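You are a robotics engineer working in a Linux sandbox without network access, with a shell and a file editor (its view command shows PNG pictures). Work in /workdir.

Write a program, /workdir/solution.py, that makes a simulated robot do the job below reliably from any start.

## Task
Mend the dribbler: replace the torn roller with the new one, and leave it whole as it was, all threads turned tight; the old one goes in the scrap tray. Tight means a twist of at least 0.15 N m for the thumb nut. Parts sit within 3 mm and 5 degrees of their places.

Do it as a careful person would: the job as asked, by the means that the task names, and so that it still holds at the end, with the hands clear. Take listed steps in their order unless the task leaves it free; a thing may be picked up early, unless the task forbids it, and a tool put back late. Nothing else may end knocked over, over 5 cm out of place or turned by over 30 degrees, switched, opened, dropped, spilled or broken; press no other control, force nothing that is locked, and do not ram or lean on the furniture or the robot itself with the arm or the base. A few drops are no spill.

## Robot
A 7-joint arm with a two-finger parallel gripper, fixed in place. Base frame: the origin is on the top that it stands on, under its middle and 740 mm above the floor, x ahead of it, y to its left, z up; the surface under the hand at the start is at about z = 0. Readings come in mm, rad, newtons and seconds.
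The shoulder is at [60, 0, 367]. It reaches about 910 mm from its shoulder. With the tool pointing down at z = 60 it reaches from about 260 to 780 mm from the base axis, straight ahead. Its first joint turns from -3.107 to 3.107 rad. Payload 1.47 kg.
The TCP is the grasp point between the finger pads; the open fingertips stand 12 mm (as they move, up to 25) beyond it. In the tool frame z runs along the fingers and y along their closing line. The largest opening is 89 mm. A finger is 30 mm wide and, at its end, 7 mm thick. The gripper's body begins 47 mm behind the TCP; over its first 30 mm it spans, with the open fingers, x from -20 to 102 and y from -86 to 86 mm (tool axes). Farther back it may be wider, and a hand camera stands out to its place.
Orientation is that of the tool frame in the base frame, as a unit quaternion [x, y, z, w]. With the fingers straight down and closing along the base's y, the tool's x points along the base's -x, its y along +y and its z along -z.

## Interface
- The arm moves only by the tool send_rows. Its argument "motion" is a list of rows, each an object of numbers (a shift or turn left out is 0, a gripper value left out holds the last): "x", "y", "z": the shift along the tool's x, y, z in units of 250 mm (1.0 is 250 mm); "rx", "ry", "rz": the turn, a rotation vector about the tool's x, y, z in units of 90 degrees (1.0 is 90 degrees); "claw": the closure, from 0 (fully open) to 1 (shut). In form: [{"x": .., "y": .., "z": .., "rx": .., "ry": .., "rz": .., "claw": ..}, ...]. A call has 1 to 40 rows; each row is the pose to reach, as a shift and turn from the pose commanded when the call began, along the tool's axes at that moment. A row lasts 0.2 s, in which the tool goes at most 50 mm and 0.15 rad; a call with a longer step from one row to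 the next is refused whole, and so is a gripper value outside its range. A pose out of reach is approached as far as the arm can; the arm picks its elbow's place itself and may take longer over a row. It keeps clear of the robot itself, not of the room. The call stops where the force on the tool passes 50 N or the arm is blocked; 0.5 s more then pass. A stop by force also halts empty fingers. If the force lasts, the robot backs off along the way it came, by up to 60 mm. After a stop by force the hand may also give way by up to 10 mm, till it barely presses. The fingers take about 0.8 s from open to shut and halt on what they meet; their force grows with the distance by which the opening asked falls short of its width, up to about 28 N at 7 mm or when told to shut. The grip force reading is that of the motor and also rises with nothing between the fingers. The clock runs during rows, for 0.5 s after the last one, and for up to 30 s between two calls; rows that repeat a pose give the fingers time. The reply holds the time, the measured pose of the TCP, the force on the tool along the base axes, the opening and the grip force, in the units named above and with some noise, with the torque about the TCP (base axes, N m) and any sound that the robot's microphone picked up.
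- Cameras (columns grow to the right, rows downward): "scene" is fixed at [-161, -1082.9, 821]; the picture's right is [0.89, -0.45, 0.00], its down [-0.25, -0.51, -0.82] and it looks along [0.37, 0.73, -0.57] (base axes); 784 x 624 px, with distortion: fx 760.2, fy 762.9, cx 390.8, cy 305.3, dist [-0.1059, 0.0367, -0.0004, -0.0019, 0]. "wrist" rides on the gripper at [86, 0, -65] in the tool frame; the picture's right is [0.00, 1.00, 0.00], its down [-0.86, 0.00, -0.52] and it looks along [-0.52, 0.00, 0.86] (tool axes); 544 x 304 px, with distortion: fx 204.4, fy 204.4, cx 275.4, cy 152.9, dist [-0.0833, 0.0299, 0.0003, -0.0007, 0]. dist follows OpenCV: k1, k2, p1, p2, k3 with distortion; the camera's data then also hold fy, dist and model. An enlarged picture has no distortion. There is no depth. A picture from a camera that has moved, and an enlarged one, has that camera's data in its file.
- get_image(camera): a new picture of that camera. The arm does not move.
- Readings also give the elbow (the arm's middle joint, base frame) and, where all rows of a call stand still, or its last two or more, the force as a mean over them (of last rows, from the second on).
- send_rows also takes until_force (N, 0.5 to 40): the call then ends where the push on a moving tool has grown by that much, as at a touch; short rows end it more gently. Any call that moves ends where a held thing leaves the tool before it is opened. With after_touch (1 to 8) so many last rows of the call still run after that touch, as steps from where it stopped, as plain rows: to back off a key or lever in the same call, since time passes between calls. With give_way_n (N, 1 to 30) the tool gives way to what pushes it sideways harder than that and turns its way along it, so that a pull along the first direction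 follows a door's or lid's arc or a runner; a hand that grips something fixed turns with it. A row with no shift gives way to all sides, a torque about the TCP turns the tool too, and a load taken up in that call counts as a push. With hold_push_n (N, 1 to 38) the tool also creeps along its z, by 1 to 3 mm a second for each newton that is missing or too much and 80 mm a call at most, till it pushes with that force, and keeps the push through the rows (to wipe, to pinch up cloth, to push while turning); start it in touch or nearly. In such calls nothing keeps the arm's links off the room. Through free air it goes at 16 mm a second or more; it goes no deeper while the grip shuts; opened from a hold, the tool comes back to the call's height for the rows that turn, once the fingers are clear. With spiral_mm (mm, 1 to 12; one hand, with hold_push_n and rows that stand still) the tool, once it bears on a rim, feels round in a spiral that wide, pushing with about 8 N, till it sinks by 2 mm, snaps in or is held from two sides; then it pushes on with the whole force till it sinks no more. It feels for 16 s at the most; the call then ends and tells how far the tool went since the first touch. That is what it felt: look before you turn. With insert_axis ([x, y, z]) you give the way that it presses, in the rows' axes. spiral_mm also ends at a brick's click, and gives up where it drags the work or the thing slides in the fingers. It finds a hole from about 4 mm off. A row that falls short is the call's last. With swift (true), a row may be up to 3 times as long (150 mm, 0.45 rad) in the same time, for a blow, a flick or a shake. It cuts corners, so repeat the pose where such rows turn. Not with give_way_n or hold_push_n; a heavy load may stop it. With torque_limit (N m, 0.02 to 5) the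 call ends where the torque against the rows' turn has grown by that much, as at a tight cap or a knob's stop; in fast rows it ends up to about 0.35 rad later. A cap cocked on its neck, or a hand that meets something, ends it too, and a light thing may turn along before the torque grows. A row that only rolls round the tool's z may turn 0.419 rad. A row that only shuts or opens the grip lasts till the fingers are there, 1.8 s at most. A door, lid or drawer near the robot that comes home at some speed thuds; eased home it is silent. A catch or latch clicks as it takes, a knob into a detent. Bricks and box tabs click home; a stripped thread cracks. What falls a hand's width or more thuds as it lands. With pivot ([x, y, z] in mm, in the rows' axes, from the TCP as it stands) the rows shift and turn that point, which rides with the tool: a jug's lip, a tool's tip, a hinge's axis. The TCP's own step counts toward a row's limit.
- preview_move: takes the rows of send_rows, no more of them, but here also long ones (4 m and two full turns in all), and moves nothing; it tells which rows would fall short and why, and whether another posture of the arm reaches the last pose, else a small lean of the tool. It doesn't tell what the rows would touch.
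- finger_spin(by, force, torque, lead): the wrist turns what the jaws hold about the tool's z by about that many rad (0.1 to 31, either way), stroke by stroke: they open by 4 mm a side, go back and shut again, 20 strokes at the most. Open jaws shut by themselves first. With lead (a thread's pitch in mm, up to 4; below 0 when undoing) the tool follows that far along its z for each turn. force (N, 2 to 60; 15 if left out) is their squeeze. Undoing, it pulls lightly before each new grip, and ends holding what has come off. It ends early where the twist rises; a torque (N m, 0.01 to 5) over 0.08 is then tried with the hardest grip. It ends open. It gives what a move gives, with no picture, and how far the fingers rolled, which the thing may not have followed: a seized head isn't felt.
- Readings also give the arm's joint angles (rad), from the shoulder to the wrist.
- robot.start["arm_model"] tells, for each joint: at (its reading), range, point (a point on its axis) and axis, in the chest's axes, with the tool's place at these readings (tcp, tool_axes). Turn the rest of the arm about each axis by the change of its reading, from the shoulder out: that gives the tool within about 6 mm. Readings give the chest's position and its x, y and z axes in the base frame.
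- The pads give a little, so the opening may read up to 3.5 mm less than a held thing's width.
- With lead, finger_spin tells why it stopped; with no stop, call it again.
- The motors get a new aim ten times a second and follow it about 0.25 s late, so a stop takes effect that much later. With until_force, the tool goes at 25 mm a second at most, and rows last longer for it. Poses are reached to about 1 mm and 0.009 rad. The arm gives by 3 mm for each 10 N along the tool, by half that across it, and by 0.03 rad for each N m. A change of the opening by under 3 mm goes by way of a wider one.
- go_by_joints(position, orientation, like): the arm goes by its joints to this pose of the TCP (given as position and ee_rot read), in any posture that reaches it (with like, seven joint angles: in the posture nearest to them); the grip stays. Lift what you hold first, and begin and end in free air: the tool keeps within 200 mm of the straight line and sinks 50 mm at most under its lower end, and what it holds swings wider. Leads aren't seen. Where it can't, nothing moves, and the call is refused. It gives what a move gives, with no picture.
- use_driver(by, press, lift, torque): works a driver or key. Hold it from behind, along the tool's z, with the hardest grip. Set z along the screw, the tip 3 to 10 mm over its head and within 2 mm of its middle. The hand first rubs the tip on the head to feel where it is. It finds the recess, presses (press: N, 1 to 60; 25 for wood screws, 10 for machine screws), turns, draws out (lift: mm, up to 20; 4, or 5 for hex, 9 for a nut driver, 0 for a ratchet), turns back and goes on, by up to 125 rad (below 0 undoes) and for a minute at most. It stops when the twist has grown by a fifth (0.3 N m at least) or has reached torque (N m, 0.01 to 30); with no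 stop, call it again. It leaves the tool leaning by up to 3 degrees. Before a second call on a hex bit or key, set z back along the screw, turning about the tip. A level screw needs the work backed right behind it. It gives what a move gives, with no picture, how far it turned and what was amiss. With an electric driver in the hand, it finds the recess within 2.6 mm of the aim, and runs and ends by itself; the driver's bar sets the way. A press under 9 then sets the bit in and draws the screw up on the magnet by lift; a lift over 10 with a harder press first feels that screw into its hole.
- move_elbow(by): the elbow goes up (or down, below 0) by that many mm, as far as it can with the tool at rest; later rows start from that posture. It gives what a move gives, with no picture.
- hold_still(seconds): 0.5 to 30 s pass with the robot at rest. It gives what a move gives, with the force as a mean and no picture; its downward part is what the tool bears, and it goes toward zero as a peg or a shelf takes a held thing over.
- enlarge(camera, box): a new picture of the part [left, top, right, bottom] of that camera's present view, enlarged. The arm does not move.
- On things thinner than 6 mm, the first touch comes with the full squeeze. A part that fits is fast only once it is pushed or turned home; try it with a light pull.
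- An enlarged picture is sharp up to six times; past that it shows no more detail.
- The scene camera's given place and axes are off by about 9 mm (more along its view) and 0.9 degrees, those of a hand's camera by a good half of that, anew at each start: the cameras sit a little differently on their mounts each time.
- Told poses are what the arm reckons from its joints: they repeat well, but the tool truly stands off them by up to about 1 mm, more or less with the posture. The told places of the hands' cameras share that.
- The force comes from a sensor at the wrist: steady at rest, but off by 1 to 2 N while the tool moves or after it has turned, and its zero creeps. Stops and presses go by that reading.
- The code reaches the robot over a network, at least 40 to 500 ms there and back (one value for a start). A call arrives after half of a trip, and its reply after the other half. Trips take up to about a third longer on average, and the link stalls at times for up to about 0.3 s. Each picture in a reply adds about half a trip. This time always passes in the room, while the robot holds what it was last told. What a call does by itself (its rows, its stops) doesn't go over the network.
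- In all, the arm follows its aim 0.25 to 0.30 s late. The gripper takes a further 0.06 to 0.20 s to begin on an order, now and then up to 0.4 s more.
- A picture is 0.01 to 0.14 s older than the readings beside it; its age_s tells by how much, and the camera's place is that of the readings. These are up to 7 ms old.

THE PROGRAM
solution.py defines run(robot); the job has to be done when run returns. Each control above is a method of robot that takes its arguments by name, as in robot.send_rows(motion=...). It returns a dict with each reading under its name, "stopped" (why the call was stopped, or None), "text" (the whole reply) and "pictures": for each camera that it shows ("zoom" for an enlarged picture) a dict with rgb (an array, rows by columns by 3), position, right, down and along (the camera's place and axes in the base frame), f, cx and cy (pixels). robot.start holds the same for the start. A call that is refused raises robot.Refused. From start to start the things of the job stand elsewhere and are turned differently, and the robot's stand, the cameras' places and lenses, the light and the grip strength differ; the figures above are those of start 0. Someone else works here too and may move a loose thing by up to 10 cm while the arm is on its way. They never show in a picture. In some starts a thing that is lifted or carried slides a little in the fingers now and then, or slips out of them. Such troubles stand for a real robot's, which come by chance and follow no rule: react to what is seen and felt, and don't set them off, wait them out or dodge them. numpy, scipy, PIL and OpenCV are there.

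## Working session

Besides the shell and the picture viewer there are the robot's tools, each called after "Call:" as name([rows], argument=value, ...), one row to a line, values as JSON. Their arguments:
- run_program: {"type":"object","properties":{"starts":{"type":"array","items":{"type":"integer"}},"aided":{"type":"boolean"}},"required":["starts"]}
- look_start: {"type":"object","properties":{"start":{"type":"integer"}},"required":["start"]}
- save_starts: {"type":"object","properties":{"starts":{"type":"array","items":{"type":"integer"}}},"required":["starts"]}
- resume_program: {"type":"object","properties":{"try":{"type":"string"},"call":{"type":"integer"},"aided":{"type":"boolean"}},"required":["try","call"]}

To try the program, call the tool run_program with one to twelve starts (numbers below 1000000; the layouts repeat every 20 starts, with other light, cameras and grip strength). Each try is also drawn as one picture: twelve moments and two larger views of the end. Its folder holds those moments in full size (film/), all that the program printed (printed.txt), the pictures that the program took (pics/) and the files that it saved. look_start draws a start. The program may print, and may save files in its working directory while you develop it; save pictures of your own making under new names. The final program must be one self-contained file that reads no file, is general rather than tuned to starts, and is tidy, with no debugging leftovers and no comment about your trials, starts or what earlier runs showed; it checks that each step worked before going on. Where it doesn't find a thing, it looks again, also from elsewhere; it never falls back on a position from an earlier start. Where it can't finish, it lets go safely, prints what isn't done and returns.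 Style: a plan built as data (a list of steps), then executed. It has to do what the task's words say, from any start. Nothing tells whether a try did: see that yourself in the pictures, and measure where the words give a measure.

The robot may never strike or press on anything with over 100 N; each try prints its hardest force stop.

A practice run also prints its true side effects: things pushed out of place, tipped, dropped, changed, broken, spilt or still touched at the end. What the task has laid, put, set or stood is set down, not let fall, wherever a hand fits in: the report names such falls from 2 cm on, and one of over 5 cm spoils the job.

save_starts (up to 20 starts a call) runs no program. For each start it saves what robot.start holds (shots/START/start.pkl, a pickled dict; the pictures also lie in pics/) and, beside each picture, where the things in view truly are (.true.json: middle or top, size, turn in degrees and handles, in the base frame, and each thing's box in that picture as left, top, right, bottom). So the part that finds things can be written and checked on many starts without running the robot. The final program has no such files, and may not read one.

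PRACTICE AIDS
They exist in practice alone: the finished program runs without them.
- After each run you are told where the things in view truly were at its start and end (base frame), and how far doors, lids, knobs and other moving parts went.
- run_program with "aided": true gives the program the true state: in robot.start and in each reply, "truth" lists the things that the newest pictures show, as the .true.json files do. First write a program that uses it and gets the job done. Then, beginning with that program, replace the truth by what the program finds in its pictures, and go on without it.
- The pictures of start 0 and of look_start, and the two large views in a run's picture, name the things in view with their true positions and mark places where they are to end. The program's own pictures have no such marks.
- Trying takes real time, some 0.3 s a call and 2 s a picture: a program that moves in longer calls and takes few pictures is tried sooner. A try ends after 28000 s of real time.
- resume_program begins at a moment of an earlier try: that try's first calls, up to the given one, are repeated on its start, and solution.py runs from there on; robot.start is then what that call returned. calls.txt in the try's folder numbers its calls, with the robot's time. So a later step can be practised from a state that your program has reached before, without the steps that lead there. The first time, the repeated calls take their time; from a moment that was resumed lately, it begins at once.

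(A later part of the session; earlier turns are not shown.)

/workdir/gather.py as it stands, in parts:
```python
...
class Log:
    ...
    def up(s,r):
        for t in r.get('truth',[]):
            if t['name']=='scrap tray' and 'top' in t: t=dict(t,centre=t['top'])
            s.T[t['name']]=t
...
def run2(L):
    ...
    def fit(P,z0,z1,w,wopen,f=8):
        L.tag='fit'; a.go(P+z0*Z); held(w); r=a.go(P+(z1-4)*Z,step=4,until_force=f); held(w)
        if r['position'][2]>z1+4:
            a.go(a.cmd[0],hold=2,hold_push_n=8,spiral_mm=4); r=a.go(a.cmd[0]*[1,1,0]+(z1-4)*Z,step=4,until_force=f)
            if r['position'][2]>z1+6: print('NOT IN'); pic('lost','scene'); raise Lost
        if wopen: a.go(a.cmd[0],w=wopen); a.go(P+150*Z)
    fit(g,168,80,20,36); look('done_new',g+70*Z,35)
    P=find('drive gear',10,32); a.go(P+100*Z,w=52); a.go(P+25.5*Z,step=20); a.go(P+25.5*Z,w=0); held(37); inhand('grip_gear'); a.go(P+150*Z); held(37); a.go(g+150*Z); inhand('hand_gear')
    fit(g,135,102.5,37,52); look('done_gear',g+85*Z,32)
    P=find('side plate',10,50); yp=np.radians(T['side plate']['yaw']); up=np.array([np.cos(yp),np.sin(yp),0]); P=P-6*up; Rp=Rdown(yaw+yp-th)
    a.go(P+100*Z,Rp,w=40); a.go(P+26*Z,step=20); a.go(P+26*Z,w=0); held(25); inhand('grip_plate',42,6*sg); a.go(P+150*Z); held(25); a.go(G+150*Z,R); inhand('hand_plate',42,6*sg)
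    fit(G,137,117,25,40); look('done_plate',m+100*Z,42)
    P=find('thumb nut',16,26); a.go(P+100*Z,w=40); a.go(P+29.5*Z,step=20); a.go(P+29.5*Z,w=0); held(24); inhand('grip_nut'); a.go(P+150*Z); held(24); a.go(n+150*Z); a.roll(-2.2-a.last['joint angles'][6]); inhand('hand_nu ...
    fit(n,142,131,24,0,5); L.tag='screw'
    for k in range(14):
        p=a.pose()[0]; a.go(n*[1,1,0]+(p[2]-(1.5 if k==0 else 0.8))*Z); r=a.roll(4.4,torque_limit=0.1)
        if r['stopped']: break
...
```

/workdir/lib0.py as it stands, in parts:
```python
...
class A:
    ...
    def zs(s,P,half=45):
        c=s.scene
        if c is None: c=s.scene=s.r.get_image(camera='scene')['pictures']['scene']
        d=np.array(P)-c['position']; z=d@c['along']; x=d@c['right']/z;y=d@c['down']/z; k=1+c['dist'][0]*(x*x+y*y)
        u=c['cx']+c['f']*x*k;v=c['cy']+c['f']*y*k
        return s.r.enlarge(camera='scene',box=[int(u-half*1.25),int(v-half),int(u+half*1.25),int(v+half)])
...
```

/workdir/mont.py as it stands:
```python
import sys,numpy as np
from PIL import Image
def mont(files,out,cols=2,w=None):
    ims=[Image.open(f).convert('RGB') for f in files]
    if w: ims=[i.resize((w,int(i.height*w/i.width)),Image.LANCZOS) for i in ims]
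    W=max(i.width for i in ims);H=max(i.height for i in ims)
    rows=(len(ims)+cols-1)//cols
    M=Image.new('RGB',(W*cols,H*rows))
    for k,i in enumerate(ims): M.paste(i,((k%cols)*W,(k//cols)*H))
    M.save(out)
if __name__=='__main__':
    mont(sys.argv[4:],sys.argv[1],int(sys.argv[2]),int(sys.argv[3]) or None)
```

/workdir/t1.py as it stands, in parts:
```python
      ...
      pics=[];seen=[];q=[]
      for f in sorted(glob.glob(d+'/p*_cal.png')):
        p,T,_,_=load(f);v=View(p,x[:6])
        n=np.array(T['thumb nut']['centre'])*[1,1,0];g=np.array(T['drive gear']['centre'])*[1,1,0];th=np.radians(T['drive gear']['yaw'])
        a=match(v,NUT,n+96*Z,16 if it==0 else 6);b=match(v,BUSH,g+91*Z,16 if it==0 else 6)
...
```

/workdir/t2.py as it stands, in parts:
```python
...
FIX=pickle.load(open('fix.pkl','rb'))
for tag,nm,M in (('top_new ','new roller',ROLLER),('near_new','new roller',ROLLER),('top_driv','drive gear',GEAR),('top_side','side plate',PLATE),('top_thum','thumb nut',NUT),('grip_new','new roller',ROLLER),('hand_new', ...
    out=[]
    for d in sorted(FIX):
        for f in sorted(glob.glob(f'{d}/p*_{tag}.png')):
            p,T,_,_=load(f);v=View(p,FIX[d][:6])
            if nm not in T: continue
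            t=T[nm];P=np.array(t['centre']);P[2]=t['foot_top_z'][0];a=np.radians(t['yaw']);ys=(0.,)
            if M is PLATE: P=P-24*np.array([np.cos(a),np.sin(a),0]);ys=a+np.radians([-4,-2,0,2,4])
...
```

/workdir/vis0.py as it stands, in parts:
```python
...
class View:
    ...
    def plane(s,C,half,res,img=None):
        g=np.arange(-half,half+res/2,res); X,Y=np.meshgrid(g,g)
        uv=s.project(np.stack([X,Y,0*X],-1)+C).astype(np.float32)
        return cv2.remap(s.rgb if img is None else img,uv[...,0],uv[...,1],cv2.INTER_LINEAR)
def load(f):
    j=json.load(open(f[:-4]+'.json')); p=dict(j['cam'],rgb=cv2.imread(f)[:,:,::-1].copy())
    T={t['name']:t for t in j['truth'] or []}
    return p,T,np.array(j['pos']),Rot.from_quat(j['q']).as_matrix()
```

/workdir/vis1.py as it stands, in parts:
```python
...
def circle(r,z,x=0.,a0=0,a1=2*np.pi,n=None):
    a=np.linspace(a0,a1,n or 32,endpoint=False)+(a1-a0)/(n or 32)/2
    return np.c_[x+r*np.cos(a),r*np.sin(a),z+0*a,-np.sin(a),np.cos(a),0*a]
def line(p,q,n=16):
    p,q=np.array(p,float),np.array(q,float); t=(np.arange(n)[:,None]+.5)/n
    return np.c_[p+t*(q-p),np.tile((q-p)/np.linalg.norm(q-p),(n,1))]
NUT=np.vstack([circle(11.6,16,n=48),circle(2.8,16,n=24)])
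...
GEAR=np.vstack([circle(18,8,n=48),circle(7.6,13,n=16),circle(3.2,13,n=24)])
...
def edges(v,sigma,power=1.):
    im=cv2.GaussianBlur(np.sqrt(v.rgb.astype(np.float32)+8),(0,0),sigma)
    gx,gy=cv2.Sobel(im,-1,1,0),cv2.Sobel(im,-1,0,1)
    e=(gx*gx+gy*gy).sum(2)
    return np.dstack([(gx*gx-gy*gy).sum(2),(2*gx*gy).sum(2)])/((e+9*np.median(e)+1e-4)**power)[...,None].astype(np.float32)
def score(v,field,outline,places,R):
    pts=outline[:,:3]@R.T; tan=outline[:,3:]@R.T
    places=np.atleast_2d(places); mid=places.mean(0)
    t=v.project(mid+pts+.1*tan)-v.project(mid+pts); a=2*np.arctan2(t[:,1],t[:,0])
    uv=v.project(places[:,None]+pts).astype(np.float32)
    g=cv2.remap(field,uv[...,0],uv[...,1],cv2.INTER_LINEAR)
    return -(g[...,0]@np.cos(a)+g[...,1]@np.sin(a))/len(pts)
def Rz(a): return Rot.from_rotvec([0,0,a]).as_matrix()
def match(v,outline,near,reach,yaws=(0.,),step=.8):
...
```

```bash
cd /workdir; python3 mont.py /tmp/m2.png 4 480 runs/012_start{0,2,7,16}/p*_grip_gear.png; cat > t3.py <<'E'
from vis1 import *
import pickle
FIX=pickle.load(open('fix.pkl','rb'))
def data(tags,nm,M):
    D=[]
    for tag in tags:
      for d in sorted(FIX):
        for f in sorted(glob.glob(f'{d}/p*_{tag}.png')):
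            p,T,_,_=load(f);v=View(p,FIX[d][:6])
            if nm not in T: continue
            t=T[nm];P=np.array(t['centre']);P[2]=t['foot_top_z'][0]
            Q,y,q,q2=match(v,M,P,4);px=v.f[0]/((Q-v.position)@v.axes[2]);D.append((v,edges(v,max(1,.5*px),.7),Q))
    return D
def scan(D,rs,zs):
    S=np.array([[np.mean([score(v,f,circle(r,z,n=64),Q,np.eye(3))[0] for v,f,Q in D]) for z in zs] for r in rs]);i,j=np.unravel_index(S.argmax(),S.shape);return round(rs[i],2),round(zs[j],2),round(S.max(),2)
D=data(['hand_gear','done_gear'],'drive gear',np.vstack([circle(7.6,13),circle(3.2,13)]))
print('gear rim',scan(D,np.arange(17,19,.2),np.arange(5,11,.5)),'hub',scan(D,np.arange(7,8.4,.1),[13]),'hole',scan(D,np.arange(2.8,3.6,.1),[13]))
D=data(['hand_new','near_new'],'new roller',np.vstack([circle(5.6,56),circle(3.2,56)]))
print('roller rim',scan(D,np.arange(9.4,10.6,.1),np.arange(52,56,.5)),'hub',scan(D,np.arange(5,6.4,.1),[56]),'hole',scan(D,np.arange(2.8,3.6,.1),[56]))
D=data(['cal'],'side plate',circle(1,0)) if 0 else data(['hand_nut','grip_nut'],'thumb nut',NUT)
print('nut rim',scan(D,np.arange(11,12.6,.1),[16]),'hole',scan(D,np.arange(2.4,3.2,.1),[16]))
E
python3 t3.py
```

```text
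gear rim (np.float64(18.8), np.float64(8.5), np.float64(1.41)) hub (np.float64(7.5), 13, np.float64(1.01)) hole (np.float64(3.2), 13, np.float64(2.57))
roller rim (np.float64(10.1), np.float64(54.0), np.float64(2.26)) hub (np.float64(5.7), 56, np.float64(4.19)) hole (np.float64(3.1), 56, np.float64(6.19))
nut rim (np.float64(11.7), 16, np.float64(2.47)) hole (np.float64(2.7), 16, np.float64(3.67))
```

View /tmp/m2.png

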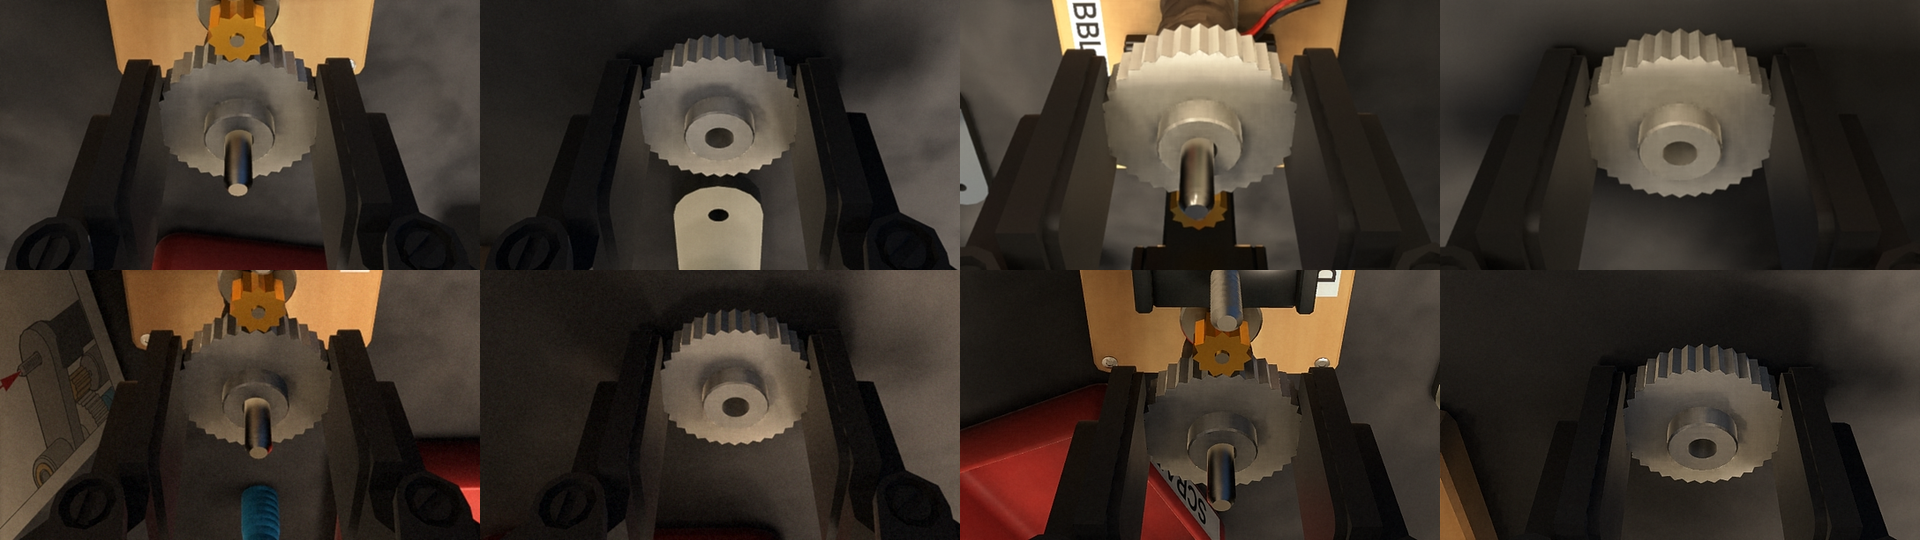

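```bash
cd /workdir; cat > t3.py <<'E'
from vis1 import *
import pickle
FIX=pickle.load(open('fix.pkl','rb'))
def teeth(n,r0,r1,z):
    a=np.arange(2*n+1)*np.pi/n; r=np.where(np.arange(2*n+1)%2,r0,r1); p=np.c_[r*np.cos(a),r*np.sin(a),z+0*a]
    return np.vstack([line(p[i],p[i+1],1) for i in range(2*n)])
d='runs/012_start0';p,T,_,_=load(glob.glob(d+'/p*top_driv.png')[0]);v=View(p,FIX[d][:6]);P=np.array(T['drive gear']['centre'])*[1,1,0];Q=match(v,GEAR,P,5)[0]
im=v.plane(Q+8.5*Z,22,.05).astype(np.float32).mean(2);pol=cv2.warpPolar(im,(440,1440),(440,440),440,cv2.WARP_POLAR_LINEAR);r=(pol[:,300:]>140).sum(1)*.05+15
print(np.argmax(abs(np.fft.rfft(r-r.mean()))),np.percentile(r,[2,50,98]))
H=np.vstack([circle(7.5,13,n=24),circle(3.2,13,n=24)])
for name,M,ys in (('circ',np.vstack([circle(18.8,8.5,n=32),H]),(0.,)),('t9',np.vstack([teeth(36,17.7,19.4,9),H]),np.radians([0,2.5,5,7.5])),('t8',np.vstack([teeth(36,17.7,19.4,8),H]),np.radians([0,2.5,5,7.5]))):
  for tag in ('top_driv','grip_gear','hand_gear','done_gear','top_noplate'):
    out=[]
    for d in sorted(FIX):
        for f in sorted(glob.glob(f'{d}/p*_{tag}.png')):
            p,T,_,_=load(f);v=View(p,FIX[d][:6])
            t=T['drive gear'];P=np.array(t['centre']);P[2]=t['foot_top_z'][0]
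            if tag=='grip_gear' and P[2]>20: continue
            Q,y,q,q2=match(v,M,P,8,ys); out.append([*(Q-P)[:2],q,q2])
    o=np.array(out);print(name,tag,len(o),'err max',np.round(np.hypot(o[:,0],o[:,1]).max(),1),'q',np.round(np.sort(o[:,2])[[0,1,len(o)//2]],2),'q2max',o[:,3].max().round(2),'margin',np.round(np.sort(o[:,2]-o[:,3])[:3],2))
E
python3 t3.py
```

```text
36 [18.45 19.   19.65]
circ top_driv 12 err max 2.8 q [0.73 0.73 0.8 ] q2max 0.31 margin [0.52 0.52 0.53]
circ grip_gear 10 err max 2.0 q [0.63 0.68 0.73] q2max 0.3 margin [0.41 0.42 0.45]
circ hand_gear 22 err max 2.0 q [0.51 0.54 0.61] q2max 0.26 margin [0.33 0.33 0.34]
circ done_gear 10 err max 2.1 q [0.31 0.32 0.48] q2max 0.3 margin [0.06 0.06 0.12]
circ top_noplate 12 err max 2.5 q [0.28 0.32 0.45] q2max 0.29 margin [0.03 0.07 0.15]
t9 top_driv 12 err max 2.8 q [0.76 0.83 0.88] q2max 0.25 margin [0.58 0.65 0.66]
t9 grip_gear 10 err max 2.2 q [0.48 0.58 0.62] q2max 0.17 margin [0.35 0.42 0.43]
t9 hand_gear 22 err max 2.3 q [0.33 0.4  0.45] q2max 0.14 margin [0.23 0.28 0.28]
t9 done_gear 10 err max 2.5 q [0.43 0.48 0.59] q2max 0.2 margin [0.25 0.3  0.36]
t9 top_noplate 12 err max 2.4 q [0.41 0.42 0.58] q2max 0.2 margin [0.22 0.24 0.3 ]
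t8 top_driv 12 err max 2.8 q [0.76 0.82 0.88] q2max 0.25 margin [0.58 0.65 0.66]
t8 grip_gear 10 err max 2.1 q [0.44 0.6  0.66] q2max 0.16 margin [0.31 0.44 0.46]
t8 hand_gear 22 err max 2.1 q [0.41 0.43 0.51] q2max 0.16 margin [0.28 0.28 0.3 ]
t8 done_gear 10 err max 2.4 q [0.42 0.43 0.56] q2max 0.2 margin [0.23 0.24 0.29]
t8 top_noplate 12 err max 2.7 q [0.35 0.39 0.55] q2max 0.2 margin [0.18 0.2  0.3 ]
```

```bash
cd /workdir; cat > t4.py <<'E'
from vis1 import *
import pickle
FIX=pickle.load(open('fix.pkl','rb'))
def rect(a,b,z,x=0,c=8): return np.vstack([line([x-a+c,s*b,z],[x+a-c,s*b,z]) for s in(1,-1)]+[line([x+s*a,-b+c,z],[x+s*a,b-c,z]) for s in(1,-1)])
D=[];E=[]
for d in sorted(FIX):
    x=FIX[d]
    for f in [d+'/p003_over.png']+sorted(glob.glob(d+'/p*_cal.png')):
        p,T,_,_=load(f);v=View(p,x[:6]);D.append((v,edges(v,1.2,.7),np.r_[x[6:8],0],Rz(x[8])))
    p,T,_,_=load(d+'/p003_over.png');v=View(p,x[:6])
    if 'scrap tray' in T: t=T['scrap tray'];E.append((v,edges(v,1.,.7),np.array(t['top'])*[1,1,0],Rz(np.radians(t['yaw'])))); print(t['size'],end='')
def best(D,fn,A,B):
    S=np.array([[np.mean([score(v,f,fn(a,b),Q,R)[0] for v,f,Q,R in D]) for b in B] for a in A]);i,j=np.unravel_index(S.argmax(),S.shape);return A[i],B[j],S.max().round(2)
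zs=np.arange(4,18)
print('\n+v',best(D,lambda a,z:line([-20,a,z],[70,a,z]),np.arange(40,65.),zs),'-v',best(D,lambda a,z:line([-20,-a,z],[70,-a,z]),np.arange(40,65.),zs))
print('+u',best(D,lambda a,z:line([a,-35,z],[a,35,z]),np.arange(85,120.),zs),'-u',best(D,lambda a,z:line([-a,-35,z],[-a,35,z]),np.arange(35,70.),zs))
print(best(E,lambda a,z:np.vstack([line([s*a,-35,z],[s*a,35,z]) for s in(1,-1)]),np.arange(55,75.),np.arange(20,40,2)),best(E,lambda a,z:np.vstack([line([-40,s*a,z],[40,s*a,z]) for s in(1,-1)]),np.arange(45,65.),np.arange(20,40,2)))
E
python3 t4.py; python3 - <<'E'
import pickle,cv2,numpy as np
ims=[cv2.resize(pickle.load(open(f'/workdir/shots/{s}/start.pkl','rb'))['pictures']['scene']['rgb'],(392,312),interpolation=cv2.INTER_AREA) for s in range(20)]
cv2.imwrite('/tmp/m1.png',np.vstack([np.hstack(ims[i:i+5]) for i in range(0,20,5)])[:,:,::-1])
E
```

```text
[124.0, 104.0]Traceback (most recent call last):
  File "/workdir/t4.py", line 11, in <module>
    if 'scrap tray' in T: t=T['scrap tray'];E.append((v,edges(v,1.,.7),np.array(t['top'])*[1,1,0],Rz(np.radians(t['yaw'])))); print(t['size'],end='')
                                                                                ~^^^^^^^
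KeyError: 'top'
```

View /tmp/m1.png

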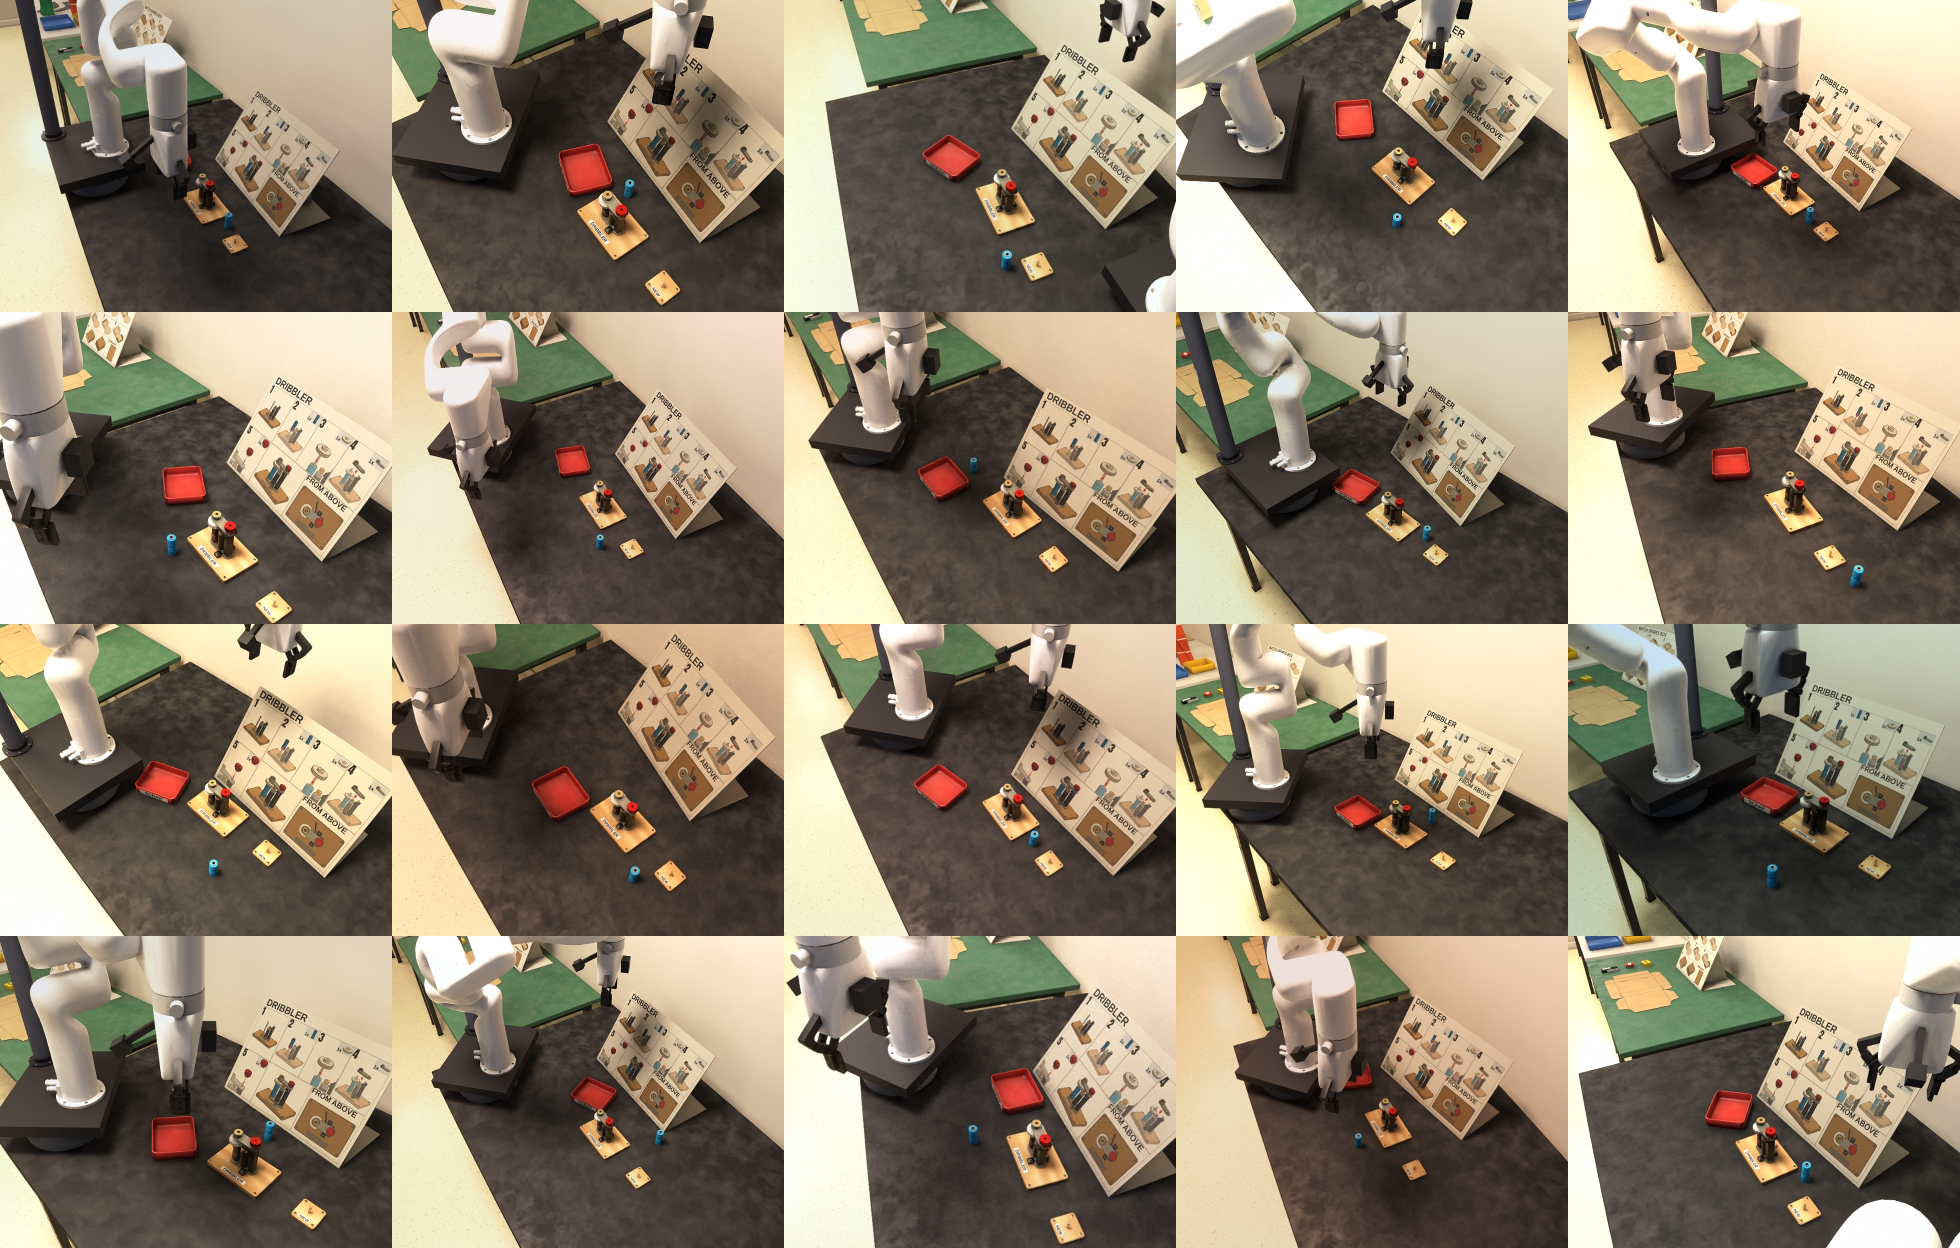

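```bash
cd /workdir; sed -i "s/np.array(t\['top'\])/np.array(t.get('top') or t['centre'])/" t4.py; python3 t4.py
```

```text
[124.0, 104.0][130.0, 110.0, 30.0][130.0, 110.0, 30.0][130.0, 110.0, 30.0][130.0, 110.0, 30.0][124.0, 104.0][130.0, 110.0, 30.0][130.0, 110.0, 30.0][130.0, 110.0, 30.0][130.0, 110.0, 30.0][124.0, 104.0][130.0, 110.0, 30.0]
+v (np.float64(50.0), np.int64(12), np.float64(2.88)) -v (np.float64(50.0), np.int64(11), np.float64(2.87))
+u (np.float64(100.0), np.int64(11), np.float64(2.76)) -u (np.float64(50.0), np.int64(11), np.float64(3.08))
(np.float64(67.0), np.int64(30), np.float64(3.37)) (np.float64(58.0), np.int64(24), np.float64(3.02))
```

```bash
cd /workdir; cat > t5.py <<'E'
from vis1 import *
import pickle
FIX=pickle.load(open('fix.pkl','rb'))
D=[]
for d in sorted(FIX):
    for f in [d+'/p003_over.png']+glob.glob(d+'/p*_trayed.png'):
        p,T,_,_=load(f);v=View(p,FIX[d][:6]);D.append((v,edges(v,1.2),np.zeros(3),np.eye(3)))
def best(D,fn,A,B):
    S=np.array([[np.mean([score(v,f,fn(a,b),Q,R)[0] for v,f,Q,R in D]) for b in B] for a in A]);k=np.argsort(-S.ravel())[:4];return [(int(A[i//len(B)]),int(B[i%len(B)]),round(float(S.ravel()[i]),2)) for i in k]
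zs=np.arange(20,130,4)
print('front',best(D,lambda a,z:line([a,-100,z],[a,100,z]),np.arange(100,240.,2),zs))
print('side',best(D,lambda a,z:np.vstack([line([0,s*a,z],[130,s*a,z]) for s in(1,-1)]),np.arange(90,200.,2),zs))
ims=[]
for d in sorted(FIX):
    p,T,_,_=load(d+'/p003_over.png');v=View(p,FIX[d][:6]);im=v.plane(np.r_[FIX[d][6:8],0],440,4)
    g=cv2.GaussianBlur(im.max(2),(0,0),1);ok=im.max(2)>0
    t=cv2.threshold(np.sqrt(g[ok]*255.).astype(np.uint8),0,255,cv2.THRESH_OTSU)[0]**2/255
    print(d[-7:],int(t),np.percentile(g[60:160,60:160][ok[60:160,60:160]],[10,30,50]),end=';')
    ims.append(np.hstack([im,np.dstack([(g>t)*np.uint8(255)]*3)]))
cv2.imwrite('/tmp/m1.png',np.vstack([np.hstack(ims[i:i+4]) for i in range(0,12,4)])[:,:,::-1])
E
python3 t5.py
```

```text
front [(136, 100, 0.58), (138, 100, 0.57), (140, 104, 0.55), (142, 104, 0.54)]
side [(198, 116, 0.17), (196, 116, 0.17), (198, 112, 0.16), (194, 116, 0.16)]
_start0 106 [39. 52. 64.];start10 118 [58. 75. 87.];start14 108 [44. 65. 74.];start15 108 [38. 50. 69.];start16 116 [43. 62. 80.];start18 131 [52. 70. 92.];start19 146 [ 75.  96. 109.];_start2 135 [59. 85. 95.];start21 141 [ 56.  89. 105.];_start4 134 [55. 74. 98.];_start5 141 [55. 69. 92.];_start7 120 [52. 73. 86.];
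```

View /tmp/m1.png

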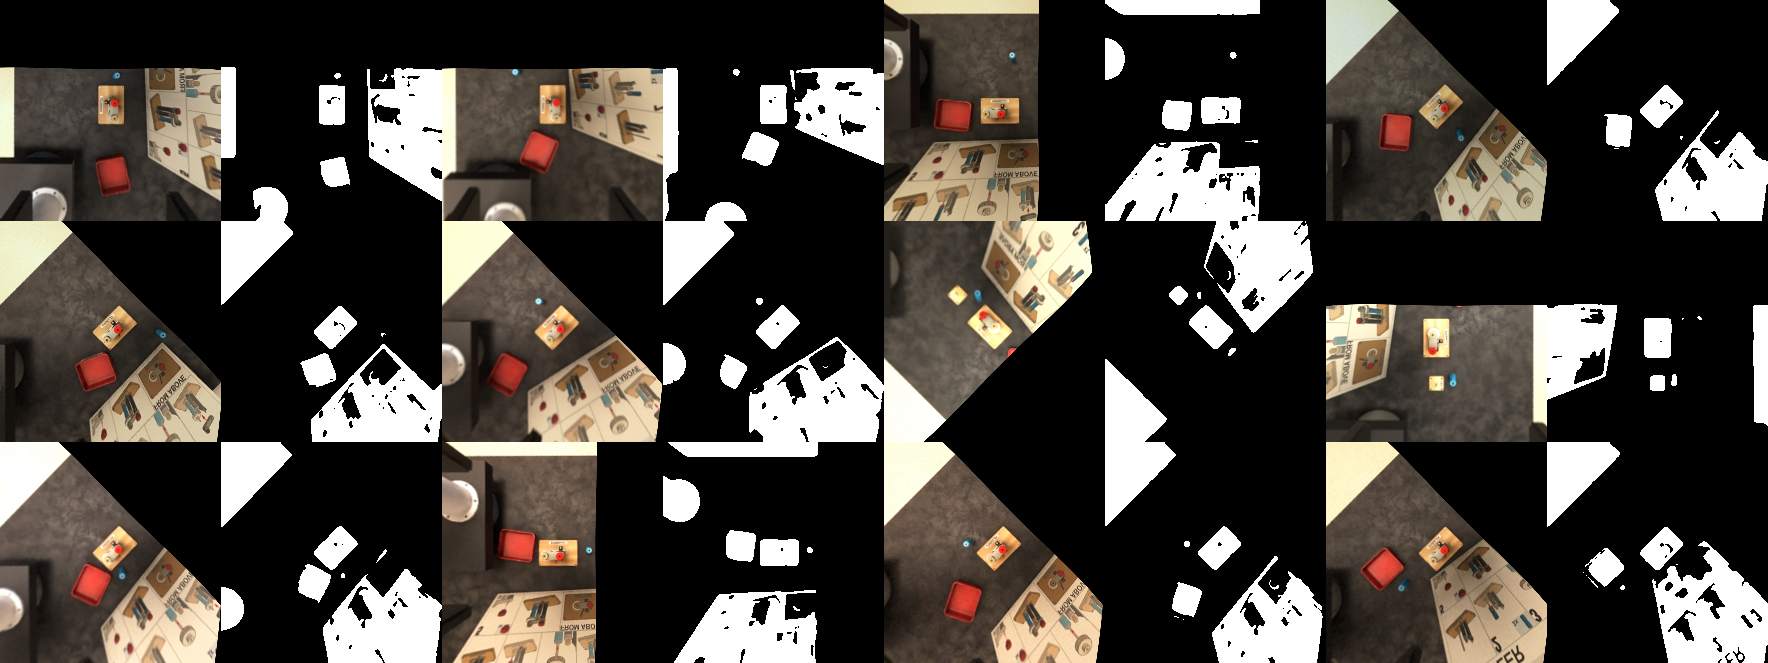

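```bash
cd /workdir; cat > t5.py <<'E'
from vis1 import *
from scipy import ndimage
import pickle
FIX=pickle.load(open('fix.pkl','rb'))
D=[]
for d in sorted(FIX):
    for f in [d+'/p003_over.png']+glob.glob(d+'/p*_trayed.png'):
        p,T,_,_=load(f);v=View(p,FIX[d][:6]);D.append((v,edges(v,1.2),np.zeros(3),np.eye(3)))
def best(D,fn,A,B):
    S=np.array([[np.mean([score(v,f,fn(a,b),Q,R)[0] for v,f,Q,R in D]) for b in B] for a in A]);k=np.argsort(-S.ravel())[:3];return [(int(A[i//len(B)]),int(B[i%len(B)]),round(float(S.ravel()[i]),2)) for i in k]
for s in (1,-1): print('side',s,best(D,lambda a,z:line([40,s*a,z],[130,s*a,z]),np.arange(70,220.,2),[100]))
ims=[]
for d in sorted(FIX):
    p,T,_,_=load(d+'/p003_over.png');v=View(p,FIX[d][:6]);im=v.plane(np.r_[FIX[d][6:8],0],440,4)
    f=cv2.GaussianBlur(im.astype(np.float32),(0,0),.8);g=f.max(2);ok=im.max(2)>0;near=np.zeros_like(ok);near[60:160,60:160]=1;near&=ok
    dark=near&(g<np.percentile(g[near],50));w=np.log((f[...,0]+10)/(f[...,2]+10));w-=np.median(w[dark]);lv=np.median(g[dark])
    m=(abs(w)>.17)|(g>2.2*lv)
    ims.append(np.hstack([im,np.dstack([(m&ok)*np.uint8(255),np.clip(abs(w)*600,0,255).astype(np.uint8)*ok,(g>2.2*lv)*np.uint8(255)])]))
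cv2.imwrite('/tmp/m1.png',np.vstack([np.hstack(ims[i:i+4]) for i in range(0,12,4)])[:,:,::-1])
E
python3 t5.py
```

```text
side 1 [(218, 100, 0.37), (216, 100, 0.35), (214, 100, 0.28)]
side -1 [(130, 100, 0.34), (128, 100, 0.33), (132, 100, 0.31)]
```

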